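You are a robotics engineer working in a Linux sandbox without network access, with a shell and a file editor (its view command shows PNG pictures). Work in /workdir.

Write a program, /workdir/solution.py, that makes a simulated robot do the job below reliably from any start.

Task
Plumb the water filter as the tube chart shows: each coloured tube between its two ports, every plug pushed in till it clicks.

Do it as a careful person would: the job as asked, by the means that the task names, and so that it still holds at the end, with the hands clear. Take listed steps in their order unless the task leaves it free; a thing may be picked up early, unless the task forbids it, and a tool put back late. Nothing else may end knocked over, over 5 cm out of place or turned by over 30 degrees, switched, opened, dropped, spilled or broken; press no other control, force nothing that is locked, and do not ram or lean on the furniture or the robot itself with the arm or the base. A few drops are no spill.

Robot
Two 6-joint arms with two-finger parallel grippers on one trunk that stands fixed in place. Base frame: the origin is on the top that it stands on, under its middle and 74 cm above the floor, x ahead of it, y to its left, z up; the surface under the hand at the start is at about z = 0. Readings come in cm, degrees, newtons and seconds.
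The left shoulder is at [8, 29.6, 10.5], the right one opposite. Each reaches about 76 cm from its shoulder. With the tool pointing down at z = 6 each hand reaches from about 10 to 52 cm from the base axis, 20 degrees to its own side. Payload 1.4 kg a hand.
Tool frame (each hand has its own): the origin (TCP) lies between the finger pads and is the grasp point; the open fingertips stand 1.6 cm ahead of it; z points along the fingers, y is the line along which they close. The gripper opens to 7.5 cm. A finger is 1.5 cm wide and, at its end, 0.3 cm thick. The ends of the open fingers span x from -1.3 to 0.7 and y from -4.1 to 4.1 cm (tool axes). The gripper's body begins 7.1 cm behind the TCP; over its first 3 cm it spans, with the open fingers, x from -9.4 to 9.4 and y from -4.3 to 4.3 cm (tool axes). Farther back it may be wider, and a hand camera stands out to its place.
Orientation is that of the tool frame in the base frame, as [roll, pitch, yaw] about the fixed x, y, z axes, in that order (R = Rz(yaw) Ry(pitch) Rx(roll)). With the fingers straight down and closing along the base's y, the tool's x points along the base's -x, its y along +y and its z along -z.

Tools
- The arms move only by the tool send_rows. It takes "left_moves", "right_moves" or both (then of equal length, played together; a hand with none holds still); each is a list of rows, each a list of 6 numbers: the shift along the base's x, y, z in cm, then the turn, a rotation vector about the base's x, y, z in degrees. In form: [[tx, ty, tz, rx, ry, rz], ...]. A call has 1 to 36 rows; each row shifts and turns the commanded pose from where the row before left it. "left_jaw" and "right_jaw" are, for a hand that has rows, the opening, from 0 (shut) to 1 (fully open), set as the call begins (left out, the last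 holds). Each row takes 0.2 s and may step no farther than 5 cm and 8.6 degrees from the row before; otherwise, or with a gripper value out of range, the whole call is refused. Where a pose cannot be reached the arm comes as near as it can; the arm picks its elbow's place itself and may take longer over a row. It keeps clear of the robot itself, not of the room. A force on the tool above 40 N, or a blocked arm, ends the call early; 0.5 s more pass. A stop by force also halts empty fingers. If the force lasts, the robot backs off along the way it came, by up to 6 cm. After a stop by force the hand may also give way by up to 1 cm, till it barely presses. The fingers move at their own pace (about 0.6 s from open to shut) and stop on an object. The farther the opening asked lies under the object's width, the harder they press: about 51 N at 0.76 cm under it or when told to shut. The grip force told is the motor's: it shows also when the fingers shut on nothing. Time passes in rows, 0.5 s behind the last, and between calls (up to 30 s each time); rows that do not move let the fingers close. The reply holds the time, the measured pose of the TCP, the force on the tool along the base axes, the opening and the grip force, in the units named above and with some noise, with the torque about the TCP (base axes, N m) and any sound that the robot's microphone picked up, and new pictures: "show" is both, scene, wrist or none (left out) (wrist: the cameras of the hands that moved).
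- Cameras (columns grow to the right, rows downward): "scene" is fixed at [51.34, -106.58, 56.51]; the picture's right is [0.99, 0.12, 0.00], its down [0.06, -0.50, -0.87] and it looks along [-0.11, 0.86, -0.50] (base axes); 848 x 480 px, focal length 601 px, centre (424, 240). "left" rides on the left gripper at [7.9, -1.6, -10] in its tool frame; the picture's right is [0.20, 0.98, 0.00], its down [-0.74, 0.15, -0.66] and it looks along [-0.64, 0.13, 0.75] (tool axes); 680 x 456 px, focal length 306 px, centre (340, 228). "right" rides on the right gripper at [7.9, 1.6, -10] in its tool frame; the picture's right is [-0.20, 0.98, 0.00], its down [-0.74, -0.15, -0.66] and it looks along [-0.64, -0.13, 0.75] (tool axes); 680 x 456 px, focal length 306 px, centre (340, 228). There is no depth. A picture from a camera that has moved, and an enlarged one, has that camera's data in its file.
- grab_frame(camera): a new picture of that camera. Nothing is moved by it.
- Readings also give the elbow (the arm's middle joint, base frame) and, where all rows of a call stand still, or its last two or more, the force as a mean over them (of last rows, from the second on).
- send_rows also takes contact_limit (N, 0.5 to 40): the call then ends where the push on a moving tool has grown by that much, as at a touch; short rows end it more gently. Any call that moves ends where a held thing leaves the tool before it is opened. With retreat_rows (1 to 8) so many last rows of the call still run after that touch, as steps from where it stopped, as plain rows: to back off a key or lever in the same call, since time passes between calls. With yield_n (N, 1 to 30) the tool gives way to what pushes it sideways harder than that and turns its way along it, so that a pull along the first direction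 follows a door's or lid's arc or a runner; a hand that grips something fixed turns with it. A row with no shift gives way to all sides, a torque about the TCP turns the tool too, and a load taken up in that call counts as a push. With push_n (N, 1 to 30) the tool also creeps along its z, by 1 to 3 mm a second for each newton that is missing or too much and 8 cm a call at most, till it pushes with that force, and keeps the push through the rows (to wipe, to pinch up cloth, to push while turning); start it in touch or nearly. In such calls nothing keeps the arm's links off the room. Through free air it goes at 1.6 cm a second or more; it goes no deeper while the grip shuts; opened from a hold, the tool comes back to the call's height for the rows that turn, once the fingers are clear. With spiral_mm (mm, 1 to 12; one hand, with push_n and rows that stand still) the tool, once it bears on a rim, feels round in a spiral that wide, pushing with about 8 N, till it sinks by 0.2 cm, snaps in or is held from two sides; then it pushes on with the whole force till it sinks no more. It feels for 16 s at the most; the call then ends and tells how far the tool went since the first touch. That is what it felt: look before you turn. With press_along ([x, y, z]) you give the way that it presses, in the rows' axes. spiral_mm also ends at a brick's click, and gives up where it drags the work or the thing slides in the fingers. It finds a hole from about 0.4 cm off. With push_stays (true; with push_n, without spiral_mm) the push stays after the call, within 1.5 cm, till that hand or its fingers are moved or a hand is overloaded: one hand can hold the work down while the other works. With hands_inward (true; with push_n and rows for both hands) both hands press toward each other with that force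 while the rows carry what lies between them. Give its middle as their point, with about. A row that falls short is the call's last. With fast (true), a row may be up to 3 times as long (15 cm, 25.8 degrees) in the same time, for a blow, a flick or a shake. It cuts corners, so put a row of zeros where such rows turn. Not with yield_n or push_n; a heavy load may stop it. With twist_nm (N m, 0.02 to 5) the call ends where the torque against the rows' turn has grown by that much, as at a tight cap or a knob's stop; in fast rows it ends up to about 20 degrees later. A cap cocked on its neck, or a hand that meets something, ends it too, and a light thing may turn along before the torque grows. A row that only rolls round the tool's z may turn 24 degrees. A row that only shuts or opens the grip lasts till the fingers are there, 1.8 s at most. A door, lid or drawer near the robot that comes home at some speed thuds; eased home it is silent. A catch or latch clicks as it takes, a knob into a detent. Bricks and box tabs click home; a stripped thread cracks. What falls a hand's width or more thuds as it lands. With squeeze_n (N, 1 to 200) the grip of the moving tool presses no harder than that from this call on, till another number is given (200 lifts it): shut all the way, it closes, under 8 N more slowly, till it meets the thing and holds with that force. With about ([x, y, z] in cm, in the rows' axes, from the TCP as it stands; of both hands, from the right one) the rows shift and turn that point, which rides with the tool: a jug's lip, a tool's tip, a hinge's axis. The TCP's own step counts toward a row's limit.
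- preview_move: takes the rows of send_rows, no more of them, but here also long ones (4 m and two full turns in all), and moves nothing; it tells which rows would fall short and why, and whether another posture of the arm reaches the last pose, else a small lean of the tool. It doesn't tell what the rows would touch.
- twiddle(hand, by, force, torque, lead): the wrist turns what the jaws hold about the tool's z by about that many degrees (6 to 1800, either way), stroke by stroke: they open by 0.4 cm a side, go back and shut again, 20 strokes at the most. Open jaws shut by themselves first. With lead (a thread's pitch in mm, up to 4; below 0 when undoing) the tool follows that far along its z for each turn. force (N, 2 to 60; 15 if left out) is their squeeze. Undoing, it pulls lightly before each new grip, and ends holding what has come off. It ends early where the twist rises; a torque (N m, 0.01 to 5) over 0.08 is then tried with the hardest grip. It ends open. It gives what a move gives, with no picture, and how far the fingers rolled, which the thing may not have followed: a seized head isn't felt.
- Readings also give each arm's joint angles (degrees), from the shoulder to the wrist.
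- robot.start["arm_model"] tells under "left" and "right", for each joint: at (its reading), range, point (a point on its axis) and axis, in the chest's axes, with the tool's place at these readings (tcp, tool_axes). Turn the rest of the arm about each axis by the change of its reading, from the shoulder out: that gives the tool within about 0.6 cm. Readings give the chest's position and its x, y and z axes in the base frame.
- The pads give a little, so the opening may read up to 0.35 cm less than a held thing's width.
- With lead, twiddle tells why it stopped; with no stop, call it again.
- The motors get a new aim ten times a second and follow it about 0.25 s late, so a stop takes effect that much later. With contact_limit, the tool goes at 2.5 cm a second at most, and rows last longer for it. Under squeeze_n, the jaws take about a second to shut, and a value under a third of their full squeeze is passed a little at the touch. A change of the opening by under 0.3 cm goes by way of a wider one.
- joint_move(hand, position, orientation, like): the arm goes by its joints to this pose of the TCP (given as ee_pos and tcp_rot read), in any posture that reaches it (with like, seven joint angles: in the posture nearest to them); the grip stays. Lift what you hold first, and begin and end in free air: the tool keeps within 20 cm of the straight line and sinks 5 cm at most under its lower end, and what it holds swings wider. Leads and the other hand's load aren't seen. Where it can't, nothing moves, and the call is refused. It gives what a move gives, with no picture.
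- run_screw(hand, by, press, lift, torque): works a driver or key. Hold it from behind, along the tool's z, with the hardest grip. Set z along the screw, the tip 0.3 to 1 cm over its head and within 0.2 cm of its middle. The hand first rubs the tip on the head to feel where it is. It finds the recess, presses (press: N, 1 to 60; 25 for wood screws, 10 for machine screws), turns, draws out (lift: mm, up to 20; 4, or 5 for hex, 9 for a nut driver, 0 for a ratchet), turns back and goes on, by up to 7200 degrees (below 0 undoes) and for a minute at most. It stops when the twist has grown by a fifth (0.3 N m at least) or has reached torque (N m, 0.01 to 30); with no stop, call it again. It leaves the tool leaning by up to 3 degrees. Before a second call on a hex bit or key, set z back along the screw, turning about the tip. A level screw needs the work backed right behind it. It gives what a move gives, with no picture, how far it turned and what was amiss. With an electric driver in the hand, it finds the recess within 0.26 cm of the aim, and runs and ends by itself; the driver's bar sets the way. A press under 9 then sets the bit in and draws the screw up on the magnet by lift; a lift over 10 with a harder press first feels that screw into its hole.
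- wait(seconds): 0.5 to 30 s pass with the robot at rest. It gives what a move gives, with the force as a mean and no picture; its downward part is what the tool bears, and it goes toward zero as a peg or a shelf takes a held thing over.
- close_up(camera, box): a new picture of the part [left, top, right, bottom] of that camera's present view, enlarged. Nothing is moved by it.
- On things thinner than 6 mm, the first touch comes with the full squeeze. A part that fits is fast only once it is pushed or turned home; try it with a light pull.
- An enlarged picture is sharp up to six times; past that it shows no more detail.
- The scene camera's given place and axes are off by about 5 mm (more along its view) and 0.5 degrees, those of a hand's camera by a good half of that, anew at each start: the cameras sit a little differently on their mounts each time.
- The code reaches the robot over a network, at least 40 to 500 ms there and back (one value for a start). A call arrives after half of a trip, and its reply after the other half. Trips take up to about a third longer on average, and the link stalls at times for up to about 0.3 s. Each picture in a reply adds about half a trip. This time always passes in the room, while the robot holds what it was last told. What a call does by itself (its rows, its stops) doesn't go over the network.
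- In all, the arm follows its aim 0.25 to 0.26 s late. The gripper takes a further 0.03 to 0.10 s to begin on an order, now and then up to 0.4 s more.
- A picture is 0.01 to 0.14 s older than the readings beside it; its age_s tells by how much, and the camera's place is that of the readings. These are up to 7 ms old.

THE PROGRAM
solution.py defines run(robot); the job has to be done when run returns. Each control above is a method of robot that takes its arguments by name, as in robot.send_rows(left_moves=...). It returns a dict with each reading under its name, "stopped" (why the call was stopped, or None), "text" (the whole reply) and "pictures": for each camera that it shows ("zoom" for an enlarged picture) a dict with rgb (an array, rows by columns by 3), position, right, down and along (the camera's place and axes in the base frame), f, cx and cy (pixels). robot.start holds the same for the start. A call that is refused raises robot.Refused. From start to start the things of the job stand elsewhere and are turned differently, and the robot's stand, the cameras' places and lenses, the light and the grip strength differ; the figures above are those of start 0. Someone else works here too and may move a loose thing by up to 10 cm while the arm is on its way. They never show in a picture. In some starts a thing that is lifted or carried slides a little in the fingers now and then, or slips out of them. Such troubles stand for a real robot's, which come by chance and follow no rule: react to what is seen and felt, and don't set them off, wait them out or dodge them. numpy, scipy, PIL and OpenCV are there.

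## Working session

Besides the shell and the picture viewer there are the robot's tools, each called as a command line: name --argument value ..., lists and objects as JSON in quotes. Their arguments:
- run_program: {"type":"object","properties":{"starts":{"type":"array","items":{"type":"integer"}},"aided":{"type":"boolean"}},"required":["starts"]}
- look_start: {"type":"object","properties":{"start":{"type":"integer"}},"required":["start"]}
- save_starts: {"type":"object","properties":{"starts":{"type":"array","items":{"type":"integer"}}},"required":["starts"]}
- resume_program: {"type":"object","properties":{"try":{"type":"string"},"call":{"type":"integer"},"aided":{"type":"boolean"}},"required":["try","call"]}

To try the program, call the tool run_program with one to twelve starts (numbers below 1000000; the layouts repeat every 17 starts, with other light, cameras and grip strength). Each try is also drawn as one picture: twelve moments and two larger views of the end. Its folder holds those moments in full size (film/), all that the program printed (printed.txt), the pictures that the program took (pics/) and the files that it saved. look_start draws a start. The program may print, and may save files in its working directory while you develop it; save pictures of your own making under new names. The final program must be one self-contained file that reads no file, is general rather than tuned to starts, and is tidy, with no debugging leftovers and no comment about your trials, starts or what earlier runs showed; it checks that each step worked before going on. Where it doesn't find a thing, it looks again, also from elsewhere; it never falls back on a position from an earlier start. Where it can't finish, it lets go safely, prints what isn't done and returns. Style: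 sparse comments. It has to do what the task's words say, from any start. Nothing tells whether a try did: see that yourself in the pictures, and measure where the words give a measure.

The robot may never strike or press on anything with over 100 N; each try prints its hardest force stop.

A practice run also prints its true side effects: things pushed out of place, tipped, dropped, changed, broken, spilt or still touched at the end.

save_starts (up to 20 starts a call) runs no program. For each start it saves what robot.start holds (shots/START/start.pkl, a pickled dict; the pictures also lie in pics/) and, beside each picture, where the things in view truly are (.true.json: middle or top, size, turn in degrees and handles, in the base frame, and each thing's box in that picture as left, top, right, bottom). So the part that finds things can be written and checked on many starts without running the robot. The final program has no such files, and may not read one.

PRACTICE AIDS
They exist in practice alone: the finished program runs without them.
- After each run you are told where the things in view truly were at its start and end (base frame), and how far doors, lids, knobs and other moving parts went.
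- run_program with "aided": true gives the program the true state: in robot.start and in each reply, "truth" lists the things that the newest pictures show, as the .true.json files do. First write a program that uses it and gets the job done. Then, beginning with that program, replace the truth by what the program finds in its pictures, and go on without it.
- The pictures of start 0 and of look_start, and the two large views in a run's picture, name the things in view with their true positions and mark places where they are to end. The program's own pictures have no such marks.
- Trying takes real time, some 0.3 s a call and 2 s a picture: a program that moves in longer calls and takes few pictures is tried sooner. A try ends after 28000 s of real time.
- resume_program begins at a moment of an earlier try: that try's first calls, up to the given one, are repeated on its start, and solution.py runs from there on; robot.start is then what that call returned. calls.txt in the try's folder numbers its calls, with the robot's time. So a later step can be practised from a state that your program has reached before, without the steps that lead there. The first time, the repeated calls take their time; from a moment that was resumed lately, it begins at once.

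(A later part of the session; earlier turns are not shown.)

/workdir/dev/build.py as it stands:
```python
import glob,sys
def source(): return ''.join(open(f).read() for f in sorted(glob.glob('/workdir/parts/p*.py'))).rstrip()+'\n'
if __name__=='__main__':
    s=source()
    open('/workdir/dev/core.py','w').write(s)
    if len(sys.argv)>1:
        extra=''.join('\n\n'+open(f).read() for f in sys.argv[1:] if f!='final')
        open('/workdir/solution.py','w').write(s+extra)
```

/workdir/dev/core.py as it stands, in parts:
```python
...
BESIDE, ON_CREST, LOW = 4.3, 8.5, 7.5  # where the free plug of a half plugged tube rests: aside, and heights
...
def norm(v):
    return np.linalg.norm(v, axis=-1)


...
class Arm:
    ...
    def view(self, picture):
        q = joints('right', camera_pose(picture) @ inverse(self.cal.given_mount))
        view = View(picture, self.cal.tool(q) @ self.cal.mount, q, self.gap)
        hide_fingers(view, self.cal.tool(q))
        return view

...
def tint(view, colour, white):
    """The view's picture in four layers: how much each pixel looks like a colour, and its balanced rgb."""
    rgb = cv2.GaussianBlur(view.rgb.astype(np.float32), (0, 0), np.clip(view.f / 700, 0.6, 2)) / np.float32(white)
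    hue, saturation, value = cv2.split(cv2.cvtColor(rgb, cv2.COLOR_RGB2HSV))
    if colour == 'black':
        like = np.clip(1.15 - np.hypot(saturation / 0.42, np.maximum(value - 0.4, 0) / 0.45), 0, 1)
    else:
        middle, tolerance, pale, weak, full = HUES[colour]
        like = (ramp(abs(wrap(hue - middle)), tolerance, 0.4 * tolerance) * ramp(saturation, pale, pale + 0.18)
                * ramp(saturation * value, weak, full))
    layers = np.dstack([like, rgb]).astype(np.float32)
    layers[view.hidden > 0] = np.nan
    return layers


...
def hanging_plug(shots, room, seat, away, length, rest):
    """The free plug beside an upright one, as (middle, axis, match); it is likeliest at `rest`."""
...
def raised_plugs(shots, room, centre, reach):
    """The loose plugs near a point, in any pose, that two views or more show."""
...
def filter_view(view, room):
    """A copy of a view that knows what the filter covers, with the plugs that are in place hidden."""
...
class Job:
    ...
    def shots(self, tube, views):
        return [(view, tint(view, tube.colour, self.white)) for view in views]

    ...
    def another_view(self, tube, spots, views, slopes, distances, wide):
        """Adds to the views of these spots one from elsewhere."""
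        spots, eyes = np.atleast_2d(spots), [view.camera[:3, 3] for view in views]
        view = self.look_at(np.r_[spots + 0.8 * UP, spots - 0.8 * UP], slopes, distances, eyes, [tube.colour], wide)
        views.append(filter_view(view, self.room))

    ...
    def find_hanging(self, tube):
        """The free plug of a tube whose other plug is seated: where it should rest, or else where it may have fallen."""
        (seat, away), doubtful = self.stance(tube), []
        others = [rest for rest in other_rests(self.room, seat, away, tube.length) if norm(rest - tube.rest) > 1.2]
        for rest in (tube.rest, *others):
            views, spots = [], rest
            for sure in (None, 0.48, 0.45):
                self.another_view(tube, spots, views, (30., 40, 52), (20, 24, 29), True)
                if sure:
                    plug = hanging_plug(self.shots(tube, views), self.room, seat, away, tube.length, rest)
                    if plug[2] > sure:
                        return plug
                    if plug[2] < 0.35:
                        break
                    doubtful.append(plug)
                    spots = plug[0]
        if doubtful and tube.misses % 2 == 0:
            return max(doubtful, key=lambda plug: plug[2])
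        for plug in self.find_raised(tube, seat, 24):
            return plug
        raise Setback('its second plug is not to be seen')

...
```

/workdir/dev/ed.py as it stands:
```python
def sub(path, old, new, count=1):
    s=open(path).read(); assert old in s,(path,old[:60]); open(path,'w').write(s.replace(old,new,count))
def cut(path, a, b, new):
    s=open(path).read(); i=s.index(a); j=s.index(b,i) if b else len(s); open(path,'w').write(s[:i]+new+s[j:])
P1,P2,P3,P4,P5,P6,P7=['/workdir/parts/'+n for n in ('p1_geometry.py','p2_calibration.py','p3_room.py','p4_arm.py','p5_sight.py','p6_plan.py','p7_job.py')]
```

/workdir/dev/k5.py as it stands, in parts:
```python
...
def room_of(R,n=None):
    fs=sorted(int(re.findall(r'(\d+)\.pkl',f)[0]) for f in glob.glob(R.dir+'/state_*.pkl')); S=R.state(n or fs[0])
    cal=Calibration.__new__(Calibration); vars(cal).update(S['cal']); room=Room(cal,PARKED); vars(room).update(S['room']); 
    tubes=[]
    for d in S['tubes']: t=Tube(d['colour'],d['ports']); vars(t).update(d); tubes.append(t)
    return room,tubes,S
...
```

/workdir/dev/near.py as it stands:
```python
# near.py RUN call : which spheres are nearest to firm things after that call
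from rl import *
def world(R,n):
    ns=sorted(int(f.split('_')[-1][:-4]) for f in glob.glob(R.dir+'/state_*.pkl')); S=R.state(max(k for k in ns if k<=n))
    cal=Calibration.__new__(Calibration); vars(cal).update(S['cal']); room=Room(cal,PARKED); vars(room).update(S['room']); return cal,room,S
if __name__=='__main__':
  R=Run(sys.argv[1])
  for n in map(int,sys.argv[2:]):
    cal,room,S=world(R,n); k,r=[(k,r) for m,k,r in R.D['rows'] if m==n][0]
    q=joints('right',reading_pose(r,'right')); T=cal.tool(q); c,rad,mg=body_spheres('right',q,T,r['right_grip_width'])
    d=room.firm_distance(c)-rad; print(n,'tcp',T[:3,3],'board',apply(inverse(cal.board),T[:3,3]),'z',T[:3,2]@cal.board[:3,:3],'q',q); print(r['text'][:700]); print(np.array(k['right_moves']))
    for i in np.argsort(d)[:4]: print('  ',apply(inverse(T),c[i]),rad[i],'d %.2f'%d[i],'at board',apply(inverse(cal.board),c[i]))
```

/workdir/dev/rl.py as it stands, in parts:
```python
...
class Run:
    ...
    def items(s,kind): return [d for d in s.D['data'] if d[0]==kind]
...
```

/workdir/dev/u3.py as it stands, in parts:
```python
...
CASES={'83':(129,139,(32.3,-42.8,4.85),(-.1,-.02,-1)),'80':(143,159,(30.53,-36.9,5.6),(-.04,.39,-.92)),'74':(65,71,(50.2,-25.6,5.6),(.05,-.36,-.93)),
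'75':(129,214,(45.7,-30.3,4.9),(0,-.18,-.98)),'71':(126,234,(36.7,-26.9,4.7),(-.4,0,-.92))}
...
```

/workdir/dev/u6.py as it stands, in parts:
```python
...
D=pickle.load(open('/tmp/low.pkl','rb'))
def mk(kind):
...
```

```bash
cd /workdir/dev; echo '{}' > plan.json; cat u3.py rl.py; cat k5.py | head -30; cat u7.py | head -40; ls ../runs | tail -20; df -h /workdir | tail -1
```

```text
from k5 import *
CASES={'83':(129,139,(32.3,-42.8,4.85),(-.1,-.02,-1)),'80':(143,159,(30.53,-36.9,5.6),(-.04,.39,-.92)),'74':(65,71,(50.2,-25.6,5.6),(.05,-.36,-.93)),
'75':(129,214,(45.7,-30.3,4.9),(0,-.18,-.98)),'71':(126,234,(36.7,-26.9,4.7),(-.4,0,-.92))}
def crop(v,p,half=5,size=200,ax=None):
    uv=v.project(np.array(p)); r=half*v.f/norm(np.array(p)-v.camera[:3,3]); k=size/2/r
    M=np.array([[k,0,size/2-k*(uv[0]-.5)],[0,k,size/2-k*(uv[1]-.5)]]); im=cv2.warpAffine(v.rgb,M,(size,size),flags=cv2.INTER_CUBIC)
    if ax is not None:
        pts=plug_outline(v.camera[:3,3],np.array(p)[None],unit(ax)[None])[0][0]
        for q in (v.project(pts)-uv)*k+size/2: cv2.circle(im,tuple(np.int32(q)),0,(255,0,0),-1)
    return im
if __name__=='__main__':
    tiles=[]
    for s in sys.argv[1:]:
        a,b,p,ax=CASES[s]; R=Run('034_start'+s); room,tubes,S=room_of(R,a)
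        for n in [n for n in R.vs if a<n<=b][:14]:
            v=R.view(n); fv=filter_view(v,room); m=fit_plug([(fv,tint(fv,'black',R.white))],np.array(p),unit(ax),[.15,.15,.15,3,3,3],pull=.006)
            im=crop(v,p,ax=ax); cv2.putText(im,'%s:%d %.2f'%(s,n,m[2][0]),(3,14),0,.5,(255,255,0),1); tiles.append(im)
    while len(tiles)%7: tiles.append(tiles[0]*0)
    cv2.imwrite('/workdir/pics/a.png',np.vstack([np.hstack(tiles[i:i+7]) for i in range(0,len(tiles),7)])[...,::-1])
import pickle,sys,glob,os,numpy as np,cv2
from core import *
import core
np.set_printoptions(precision=2, suppress=True, linewidth=220)
class Run:
    def __init__(s,name):
        s.dir=glob.glob('/workdir/runs/%s*'%name)[0]
        class U(pickle.Unpickler):
            def find_class(self,m,n):
                if hasattr(core,n) and not m.startswith(('numpy','builtins')): return getattr(core,n)
                return super().find_class(m,n)
        s.U=U
        s.D=U(open(s.dir+'/data.pkl','rb')).load(); s.white=s.D['white']
        pics=sorted((f for f in glob.glob(s.dir+'/pics/*.png') if not os.path.basename(f).startswith('000')),key=lambda f:int(os.path.basename(f).split('_')[0]))
        vs=[d for d in s.D['data'] if d[0]=='view']
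        s.files={d[1]:f for d,f in zip(vs,pics[-len(vs):])} if len(pics)>=len(vs) else {}; s.vs={d[1]:d for d in vs}
    def view(s,n,camera=None,hide=True):
        d=s.vs[n]; v=View.__new__(View); vars(v).update(d[2]); v.rgb=cv2.imread(s.files[n])[...,::-1].copy(); v.hidden=np.zeros(v.rgb.shape[:2],np.uint8); v.tool=d[3]; v.truth=d[5]
        if hide: hide_fingers(v,d[3])
        if camera is not None: v.camera=camera
        return v
    def items(s,kind): return [d for d in s.D['data'] if d[0]==kind]
    def state(s,n): return s.U(open(s.dir+'/state_%d.pkl'%n,'rb')).load()
def tplugs(truth,colour):
    T=truth['things'] if isinstance(truth,dict) else truth
    return [t for t in T if t['name']==colour+' tube plug']
from rl import *
import re
def room_of(R,n=None):
    fs=sorted(int(re.findall(r'(\d+)\.pkl',f)[0]) for f in glob.glob(R.dir+'/state_*.pkl')); S=R.state(n or fs[0])
    cal=Calibration.__new__(Calibration); vars(cal).update(S['cal']); room=Room(cal,PARKED); vars(room).update(S['room']); 
    tubes=[]
    for d in S['tubes']: t=Tube(d['colour'],d['ports']); vars(t).update(d); tubes.append(t)
    return room,tubes,S
if __name__=='__main__':
  for s in sys.argv[1:]:
    R=Run('027_start'+s); room,tubes,S=room_of(R); room.tubes={}
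    print(s,room.cal.values[19:],[t.colour for t in tubes])
    for p in (2,9,3,8,4,7):
        port=apply(room.cal.board,PORT_XYZ[p]); g=usual_grip(SLANT)
        r=port_ease(room,port,g,'x',FIRST); seated=holding(g,port+PLUG_FRONT*UP,-UP,room.across(BEARINGS)); q=room.cal.reading(seated)
        k=[34,35,0,1]; k2=[16,17,18,19]
        print('  p%d'%p,' '.join('%d:%.1f'%(b,x) for b,x in zip(BEARINGS,r) if x>-2),'| q350',q[35],'q170',q[17])
from k5 import *
for name,n0,a,b in (('034_start75',202,216,230),('033_start71',699,709,725)):
  R=Run(name); room,tubes,S=room_of(R,n0); B=inverse(room.cal.board); prev=None
  for n,k,r in R.D['rows']:
    if a<=n<=b:
        q=joints('right',reading_pose(r,'right')); T=B@room.cal.tool(q)
        cl={c:'%.1f'%room.clearances(q,r['right_grip_width'],[k for k in room.tubes if k!=c])[0,1] for c in ('blue','green','black')}
        print(n,len(k['right_moves']),T[:3,3],'cam',apply(T,MARKS[1]),'z',T[:3,2],'q',q.round(),r['right_wrist_force'],r['right_grip_width'],cl)
031_start67
032_start67
033_start68
033_start70
033_start71
033_start72
033_start73
033_start74
033_start75
033_start80
033_start81
033_start82
033_start83
033_start84
034_start70
034_start71
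034_start74
034_start75
034_start80
034_start83
/dev/vda        252G  6.1G   76G   8% /
```

```bash
cd /workdir/dev; export OMP_NUM_THREADS=1 OPENBLAS_NUM_THREADS=1; cat > u8.py <<'E'
# old vs steep black likeness on every black hanging/raised call of run 034
from u6 import *
steep=('lin',.28,.35,.45)
for s in sys.argv[1:]:
    R=Run('034_start'+s)
    fs=sorted(int(re.findall(r'(\d+)\.pkl',f)[0]) for f in glob.glob(R.dir+'/state_*.pkl'))
    for d in R.D['data']:
        if d[0] in('hanging_plug','raised_plugs') and d[3]=='black':
            n=d[1]; room,_,_=room_of(R,max(k for k in fs if k<=n))
            if d[0]=='hanging_plug' and len(d[2])>1 and d[5][0][2]<7.5: continue
            vs=[filter_view(R.view(k,c),room) for k,c in d[2]]
            out=[]
            for kind in ('old',steep):
                sh=[(v,mk(kind)(v,R.white)) for v in vs]
                if d[0]=='hanging_plug': p=hanging_plug(sh,room,*d[4]); out.append('%s %.2f'%(p[0],p[2]))
                else: out.append(' '.join('%s %.2f'%(p[0],p[2]) for p in raised_plugs(sh,room,*d[4])))
            print(s,n,d[0][:4],len(vs),' | '.join(out),'true low',CASES.get(s,[0,0,0])[:3],flush=True)
E
(timeout 550 python3 u8.py 83 70 80 > /tmp/a.txt 2>&1 & timeout 550 python3 u8.py 74 75 71 > /tmp/b.txt 2>&1; wait); cat /tmp/a.txt /tmp/b.txt
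```

```text
83 154 hang 2 [ 32.87 -40.13   8.69] 0.56 | [ 32.88 -40.12   8.74] 0.55 true low (129, 139, (32.3, -42.8, 4.85))
80 147 hang 2 [ 29.36 -39.44   9.11] 0.31 | [ 30.77 -37.01   5.5 ] 0.40 true low (143, 159, (30.53, -36.9, 5.6))
80 153 hang 3 [ 28.72 -40.99   7.76] 0.36 | [ 30.53 -36.94   5.84] 0.41 true low (143, 159, (30.53, -36.9, 5.6))
80 173 hang 2 [ 29.84 -40.5    8.24] 0.59 | [ 29.84 -40.5    8.27] 0.62 true low (143, 159, (30.53, -36.9, 5.6))
75 153 hang 2 [ 45.9  -30.14   4.83] 0.33 | [ 45.88 -30.01   5.02] 0.35 true low (129, 214, (45.7, -30.3, 4.9))
75 163 rais 2  | [ 32.72 -24.65   8.02] 0.40 [ 45.81 -20.     3.33] 0.36 true low (129, 214, (45.7, -30.3, 4.9))
75 165 rais 3 [ 28.73 -21.45   8.52] 0.53 [ 34.34 -21.72   5.66] 0.52 | [ 45.63 -30.2    5.99] 0.49 true low (129, 214, (45.7, -30.3, 4.9))
75 181 hang 2 [ 42.01 -28.49   8.2 ] 0.38 | [ 45.68 -30.03   6.56] 0.42 true low (129, 214, (45.7, -30.3, 4.9))
75 183 hang 3 [ 42.01 -28.43   8.34] 0.40 | [ 42.   -28.42   8.38] 0.44 true low (129, 214, (45.7, -30.3, 4.9))
75 195 hang 2 [ 42.8  -30.26   8.5 ] 0.44 | [ 43.   -30.36   8.44] 0.41 true low (129, 214, (45.7, -30.3, 4.9))
75 197 hang 3 [ 42.9  -30.18   8.74] 0.44 | [ 45.68 -30.31   4.67] 0.54 true low (129, 214, (45.7, -30.3, 4.9))
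75 208 hang 3 [ 43.14 -29.72   8.89] 0.42 | [ 45.76 -30.21   4.78] 0.57 true low (129, 214, (45.7, -30.3, 4.9))
75 231 hang 2 [ 41.81 -28.27   7.93] 0.29 | [ 42.11 -27.92   8.  ] 0.25 true low (129, 214, (45.7, -30.3, 4.9))
75 245 rais 2 [ 39.59 -32.47   5.73] 0.57 [ 33.55 -31.16   6.19] 0.55 | [ 33.33 -31.47   6.62] 0.57 [ 39.53 -32.5    5.76] 0.55 true low (129, 214, (45.7, -30.3, 4.9))
75 290 hang 2 [ 38.02 -30.74   8.75] 0.65 | [ 38.02 -30.82   8.73] 0.65 true low (129, 214, (45.7, -30.3, 4.9))
71 134 hang 2 [ 37.62 -29.17   8.68] 0.30 | [ 37.13 -26.68   5.3 ] 0.37 true low (126, 234, (36.7, -26.9, 4.7))
71 142 rais 2 [ 41.91 -31.08   4.49] 0.49 [ 37.39 -26.94   6.18] 0.43 | [ 37.11 -26.82   5.45] 0.49 [ 35.46 -27.76   2.84] 0.46 true low (126, 234, (36.7, -26.9, 4.7))
71 157 hang 2 [ 36.89 -28.14   7.96] 0.33 | [ 36.83 -28.17   7.91] 0.33 true low (126, 234, (36.7, -26.9, 4.7))
71 161 rais 2 [ 37.28 -30.95   4.31] 0.48 [ 29.88 -22.81   8.5 ] 0.47 | [ 36.77 -24.97   3.72] 0.46 [ 34.72 -26.84   6.54] 0.45 true low (126, 234, (36.7, -26.9, 4.7))
71 174 hang 2 [ 40.52 -27.74   8.88] 0.34 | [ 40.52 -27.77   8.88] 0.29 true low (126, 234, (36.7, -26.9, 4.7))
71 186 rais 2 [ 29.22 -20.95   9.51] 0.50 [ 36.06 -31.64   5.89] 0.48 | [ 31.19 -19.86   4.72] 0.51 [ 32.65 -27.95   4.74] 0.49 true low (126, 234, (36.7, -26.9, 4.7))
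71 201 hang 2 [ 38.98 -29.     8.09] 0.24 | [ 36.09 -27.22   5.26] 0.18 true low (126, 234, (36.7, -26.9, 4.7))
71 205 hang 2 [ 37.1  -28.43   8.27] 0.26 | [ 36.84 -26.78   4.9 ] 0.25 true low (126, 234, (36.7, -26.9, 4.7))
71 209 rais 2 [ 30.82 -18.08   6.14] 0.58 [ 36.9  -31.     4.83] 0.43 | [ 28.34 -16.69   8.12] 0.57 [ 37.96 -23.92   4.01] 0.40 true low (126, 234, (36.7, -26.9, 4.7))
71 218 hang 2 [ 38.71 -28.71   8.52] 0.26 | [ 36.67 -26.73   4.61] 0.33 true low (126, 234, (36.7, -26.9, 4.7))
71 232 hang 2 [ 37.47 -29.37   8.38] 0.39 | [ 37.42 -29.38   8.4 ] 0.43 true low (126, 234, (36.7, -26.9, 4.7))
71 234 hang 3 [ 37.45 -29.36   8.47] 0.37 | [ 37.41 -29.39   8.4 ] 0.42 true low (126, 234, (36.7, -26.9, 4.7))
```

```bash
cd /workdir/dev; cp -r ../parts parts_v5; cat > e13a.py <<'E'
from ed import *
sub(P5,"""        like = np.clip(1.15 - np.hypot(saturation / 0.42, np.maximum(value - 0.4, 0) / 0.45), 0, 1)
""","""        # On the filter, black has to be told from the grey shadows on the white plate
        grey, dark, fade = (0.42, 0.4, 0.45) if view.depth is None else (0.45, 0.28, 0.35)
        like = np.clip(1.15 - np.hypot(saturation / grey, np.maximum(value - dark, 0) / fade), 0, 1)
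""")
sub(P7,"""                    plug = hanging_plug(self.shots(tube, views), self.room, seat, away, tube.length, rest)
                    if plug[2] > sure:
                        return plug
                    if plug[2] < 0.35:
                        break
                    doubtful.append(plug)
                    spots = plug[0]
""","""                    spot, axis, match = hanging_plug(self.shots(tube, views), self.room, seat, away, tube.length, rest)
                    match += 0.06 * (spot[2] < LOW)
                    if match > sure:
                        return spot, axis, match
                    if match < 0.35:
                        break
                    doubtful.append((spot, axis, match))
""")
sub(P7,"""            views, spots = [], rest
            for sure in (None, 0.48, 0.45):
                self.another_view(tube, spots, views,""","""            views, spot = [], rest
            for sure in (None, 0.48, 0.45):
                self.another_view(tube, spot, views,""")
E
python3 e13a.py; python3 build.py; awk 'length>120 {print FILENAME": "FNR": "$0}' ../parts/*.py; python3 - <<'E'
import re,ast
s=open('core.py').read(); t=ast.parse(s)
names=set()
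for n in ast.walk(t):
    if isinstance(n,(ast.FunctionDef,ast.ClassDef)): names.add(n.name)
for n in t.body:
    if isinstance(n,ast.Assign):
        for k in ast.walk(n.targets[0]):
            if isinstance(k,ast.Name): names.add(k.id)
for n in ast.walk(t):
    if isinstance(n,ast.Attribute) and isinstance(n.ctx,ast.Store): names.add(n.attr)
print('once:',[n for n in names if len(re.findall(r'\b%s\b'%n,s))<2])
for f in ast.walk(t):
    if isinstance(f,ast.FunctionDef):
        st={k.id for k in ast.walk(f) if isinstance(k,ast.Name) and isinstance(k.ctx,ast.Store)}|{a.arg for a in f.args.args}
        ld={k.id for k in ast.walk(f) if isinstance(k,ast.Name) and isinstance(k.ctx,ast.Load)}
        u=st-ld-{'_','self'}
        if u: print(f.name,u)
E
```

```text
../parts/p2_calibration.py: 211:         load = np.stack([1.7 * lever(elbow, shoulder, side) + lever(wrist, shoulder, side) + 1.2 * lever(hand, shoulder, side),
../parts/p3_room.py: 80:         parts += [rods(apply(board, [(-4.9, y, CARTRIDGE_HEIGHT), (4.9, y, CARTRIDGE_HEIGHT)]), 2.4) for y in CARTRIDGES]
../parts/p3_room.py: 104:                       cylinder_distance(ports[:, list(self.plugged)].min(1, initial=99) - PLUG_RADIUS, z - PORT_TOP - 3)], 0)
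../parts/p3_room.py: 132:             out[part, 0] = np.minimum((self.firm_distance(centres) - radii - margins).min(1), own_room(q[part], centres, radii))
../parts/p3_room.py: 148:         scatter = rng.normal([0, -14, -8, 0, 0, 0], [12, 15, 15, 15, 15, 15], (count, 6)) * rng.uniform(0.6, 1.5, (count, 1))
../parts/p3_room.py: 150:         nodes = np.clip(np.r_[raised.reshape(-1, 6), ends[0] + mix * (ends[1] - ends[0]) + scatter], Q_LOW + 5, Q_HIGH - 5)
../parts/p3_room.py: 175:         for margin, count, height, brush in ((2.0, 140, 0, 0), (1.6, 200, 0.8, 0), (1.0, 300, 0.3, 1.5), (0.8, 360, 1, 4)):
../parts/p4_arm.py: 104:             self.aim = sprung(self.posture(), np.zeros(3), np.r_[self.force, 100 * np.array(self.state['right_torque'])])
../parts/p5_sight.py: 77:             edge = edge + np.nan_to_num(0.35 * (inner - outer)[..., 0] + 0.15 * step * (0.3 + 0.7 * inner[..., 0]), nan=0.1)
../parts/p5_sight.py: 147:         match = np.array([np.einsum('spk,pk->s', view.sample(blurred, uv + (shifts[:, :2] @ scale)[:, None], 0), pattern)
../parts/p5_sight.py: 174:         thick.append(np.sort(core, 1)[:, :4].mean(1) + 0 * core.sum(1) - np.sort(np.nan_to_num(around, nan=0.4), 1)[:, :5].mean(1))
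../parts/p5_sight.py: 241:         middle, axis, match = fit_plug(shots, guess, leaning(seat, away, guess), [0.2, 0.2, 0.2 * (len(shots) > 1), 3, 3, 3], pull=0.006)
../parts/p5_sight.py: 252:         inside = room.firm_distance(middles[:, None] + np.array([-1, 0.8, 2.2])[:, None] * axes[:, None]) - [0.4, 0.4, -0.2]
../parts/p5_sight.py: 299:         places = places[in_parts(score, places).argmax()] + size * np.stack(grid(*[np.linspace(-1, 1, 7)] * 3), 1) * [0.6, 0.6, 2]
../parts/p5_sight.py: 312:     balls = np.concatenate([np.c_[np.linspace(row[:3], row[3:6], 12), np.full(12, row[6] - 0.1)] for row in room.filter_rods()])
../parts/p6_plan.py: 59:     line = np.stack([middle + PLUG_TIP * axis, middle - 2 * axis, (middle - length * axis + 2 * bend + 3 * middle) / 6, bend,
../parts/p6_plan.py: 99:         rated[part] = np.where(firm < -0.25, -9, limber[part] + 1.5 * np.minimum(firm, 0.2) + 0.3 * np.minimum(soft, 0.6)
../parts/p6_plan.py: 109:     poses = [seated, *(drawn_back(seated, -UP, *step) for step in ((0, hover[0] + STEM), (hover[1], hover[0] + STEM), (4, 1)))]
../parts/p6_plan.py: 111:     strain = np.minimum(own_room(aims, *body_spheres('right', aims, forward('right', aims), 1.3)[:2]) - 1.5, joint_room(aims) / 3)
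../parts/p6_plan.py: 142:             q, spine = room.cal.reading(way), way[:, None, :3, 3] - T[:3, 3] + plug[0] + np.array([[0.8], [2.3]]) * plug[1]
../parts/p6_plan.py: 253:         then.tubes = {other.colour: arch_rods(*apply(room.cal.board, PORT_XYZ[other.ports] + PLUG_FRONT * UP), -UP, other.length)
../parts/p6_plan.py: 260:     first = max(np.argsort(-others - np.maximum(leftward, rightward))[:3], key=lambda k: others[k] + rating(tubes[k], []))
../parts/p6_plan.py: 296:     picks = np.concatenate([pick_ways(grasps(middle, heading(yaw + swing), theta), 9)[:, ::2] for swing in (10, -10)], 1)
../parts/p7_job.py: 153:         """The free plug of a tube whose other plug is seated: where it should rest, or else where it may have fallen."""
../parts/p7_job.py: 202:         gap, shift = finger_room(plug, closing, others, wide if roomy and abs(closing[2]) < 0.2 else wide - OPEN + NARROW)
../parts/p7_job.py: 223:             return densify(hanging_line(apply(tool, middle), tool[:, :3, :3] @ axis, side * tool[:, :3, 1], tube.length))
../parts/p7_job.py: 253:         places = [places_to_lay(self.room, tube.colour, tube.length, tube.side, start, theta) for theta in (SLANT, PLUMB)[:1 + anyhow]]
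../parts/p7_job.py: 265:             if theta == SLANT and abs(spin) < 10 and rating > -0.3 and tube.plan.get(side, (-9,))[0] > top - 0.3 - 0.15 * tube.turns:
../parts/p7_job.py: 295:         if plug[0][2] < LOW and rating + 0.5 * tube.stands < detour_rating(room, tube.colour, seat, away, tube.length, ends):
../parts/p7_job.py: 310:         rating, theta, spin, _ = second_grasp(self.room, tube.colour, seat, (plug[0] - behind * plug[1], plug[1]), tube.length,
../parts/p7_job.py: 393:         """Over what point the tube's free plug is seen beside the held one; it should be at `rest`, or else hang freely."""
../parts/p7_job.py: 424:                 if shift is not None and tries < 2 and not arm.clicks and norm((self.other_plug(tube, rest) - rest)[:2]) > 1.4:
../parts/p7_job.py: 451:             arm.press(tip, (shifted(above, (arm.tool[2, 3] - above[2, 3]) * UP), 0, 0), (below, 0, 3), (below, 0, 1), (below, 8, 2))
../parts/p7_job.py: 526:                 view = self.look_at(apply(self.cal.board, [0, y, PORT_TOP + 1]), (0., 15, 30, 45), (30, 36, 42), (), COLOURS, True)
once: ['run']
```

```bash
cd /workdir/dev; export OMP_NUM_THREADS=1 OPENBLAS_NUM_THREADS=1; ls -la /tmp/low.pkl; cat > u9.py <<'E'
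from u6 import *
f=mk(('lin',.28,.35,.45)); T,F=[],[]
for d in D:
    L={n:f(v,d['white']) for n,v in d['vs'].items()}
    for n,ns,args,res in d['H']:
        p=hanging_plug([(d['vs'][k],L[k]) for k in ns],d['room'],*args); e=norm(p[0]-d['true'][0])
        (T if e<.9 else F).append((round(p[2],2),round(e,1),round(p[0][2],1),len(ns)))
print(sorted(float(t[0]) for t in T)); print([tuple(map(float,k)) for k in sorted(F)])
E
timeout 500 python3 u9.py; head -30 fake.py
```

```text
-rw-r--r-- 1 agent agent 280795871 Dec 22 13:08 /tmp/low.pkl
[0.21, 0.25, 0.26, 0.28, 0.29, 0.33, 0.35, 0.37, 0.39, 0.4, 0.4, 0.4, 0.41, 0.41, 0.42, 0.42, 0.43, 0.43, 0.44, 0.47, 0.48, 0.5, 0.52, 0.54, 0.54, 0.55, 0.56, 0.57, 0.57, 0.57, 0.6, 0.6, 0.6, 0.62, 0.63, 0.65, 0.69, 0.73]
[(0.18, 1.4, 5.3, 2.0), (0.19, 5.8, 4.9, 2.0), (0.23, 4.0, 6.4, 2.0), (0.25, 4.8, 8.6, 2.0), (0.26, 4.0, 8.1, 2.0), (0.28, 1.7, 7.0, 2.0), (0.29, 4.9, 8.9, 2.0), (0.33, 1.1, 4.6, 2.0), (0.33, 3.0, 7.9, 2.0), (0.41, 1.1, 4.5, 2.0), (0.41, 4.7, 8.4, 2.0), (0.42, 2.0, 6.6, 2.0), (0.42, 4.1, 8.4, 3.0), (0.43, 1.1, 4.6, 2.0), (0.43, 1.1, 4.6, 3.0), (0.43, 4.1, 8.4, 2.0), (0.44, 5.6, 8.4, 3.0), (0.45, 0.9, 4.8, 3.0)]
from near import *
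class Fake:
    def __init__(s,start): s.start=start; s.T=None; s.gap=3; s.obj=1.3; s.log=[]
    def reply(s):
        return {'right_ee_pos':s.T[:3,3],'right_tcp_rot':Rotation.from_matrix(s.T[:3,:3]).as_euler('xyz',degrees=True),'right_grip_width':s.gap,'right_wrist_force':[0,0,0],'right_torque':[0,0,0],'text':'heard: snap','stopped':None}
    def send_rows(s,right_moves,right_jaw=None,**k):
        for r in right_moves: s.T=pose(turn(r[3:])@s.T[:3,:3],s.T[:3,3]+r[:3]); s.log.append(s.T)
        if right_jaw is not None: s.gap=max(right_jaw*7.5,s.obj)
        return s.reply()
    def pic(s):
        p=dict(s.start['pictures']['right']); C=s.T@s.job.cal.given_mount; p.update(position=C[:3,3],right=C[:3,0],down=C[:3,1],along=C[:3,2]); return p
    def grab_frame(s,camera): return {'pictures':{'right':s.pic()}}
    def close_up(s,camera,box): return {'pictures':{'zoom':s.pic()}}
def job_at(R,n):
    S=R.state(n); rb=Fake(S['start']); j=Job(rb); rb.job=j; j.white=S['white']; vars(j.cal).update(S['cal']); vars(j.room).update(S['room'])
    for d in S['tubes']: t=Tube(d['colour'],d['ports']); L=t.length; vars(t).update(d); t.length=L; t.plan=None; j.tubes.append(t)
    r=[r for m,k,r in R.D['rows'] if m<=n and 'right_moves' in k][-1]; rb.T=reading_pose(r,'right'); j.arm.state=rb.reply()
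    j.confirm=lambda t,p,*a:p[:2]; j.follow_filter=lambda v:True
    return j,rb
if __name__=='__main__':
    R=Run('027_start36'); j,rb=job_at(R,227); t=[t for t in j.tubes if t.colour=='green'][0]; t.misses=1
    pl=[d for d in R.items('lying_plugs') if d[1]>227][0][5]; j.find_free=lambda t:pl
    ph=j.push_home; j.push_home=lambda *a:ph(*a) or True
    B=inverse(j.cal.board)
    def show(n):
        for T in rb.log[-n:]: print(apply(B,j.cal.tool(joints('right',T))[:3,3]),j.room.clearances(joints('right',T),3))
    j.step(t); print(t.seated,t.away,apply(B,t.rest),j.offsets); show(60)
    try: print(j.find_hanging(t))
    except Setback as e: print(e)
    seat,away=j.stance(t); m=apply(j.cal.board,[5.3,-7.6,4.95]); j.find_hanging=lambda t:(m,leaning(seat,away,m),.6); rb.obj=.5; j.step(t); print(t.stands,apply(B,t.rest)); show(30)
```

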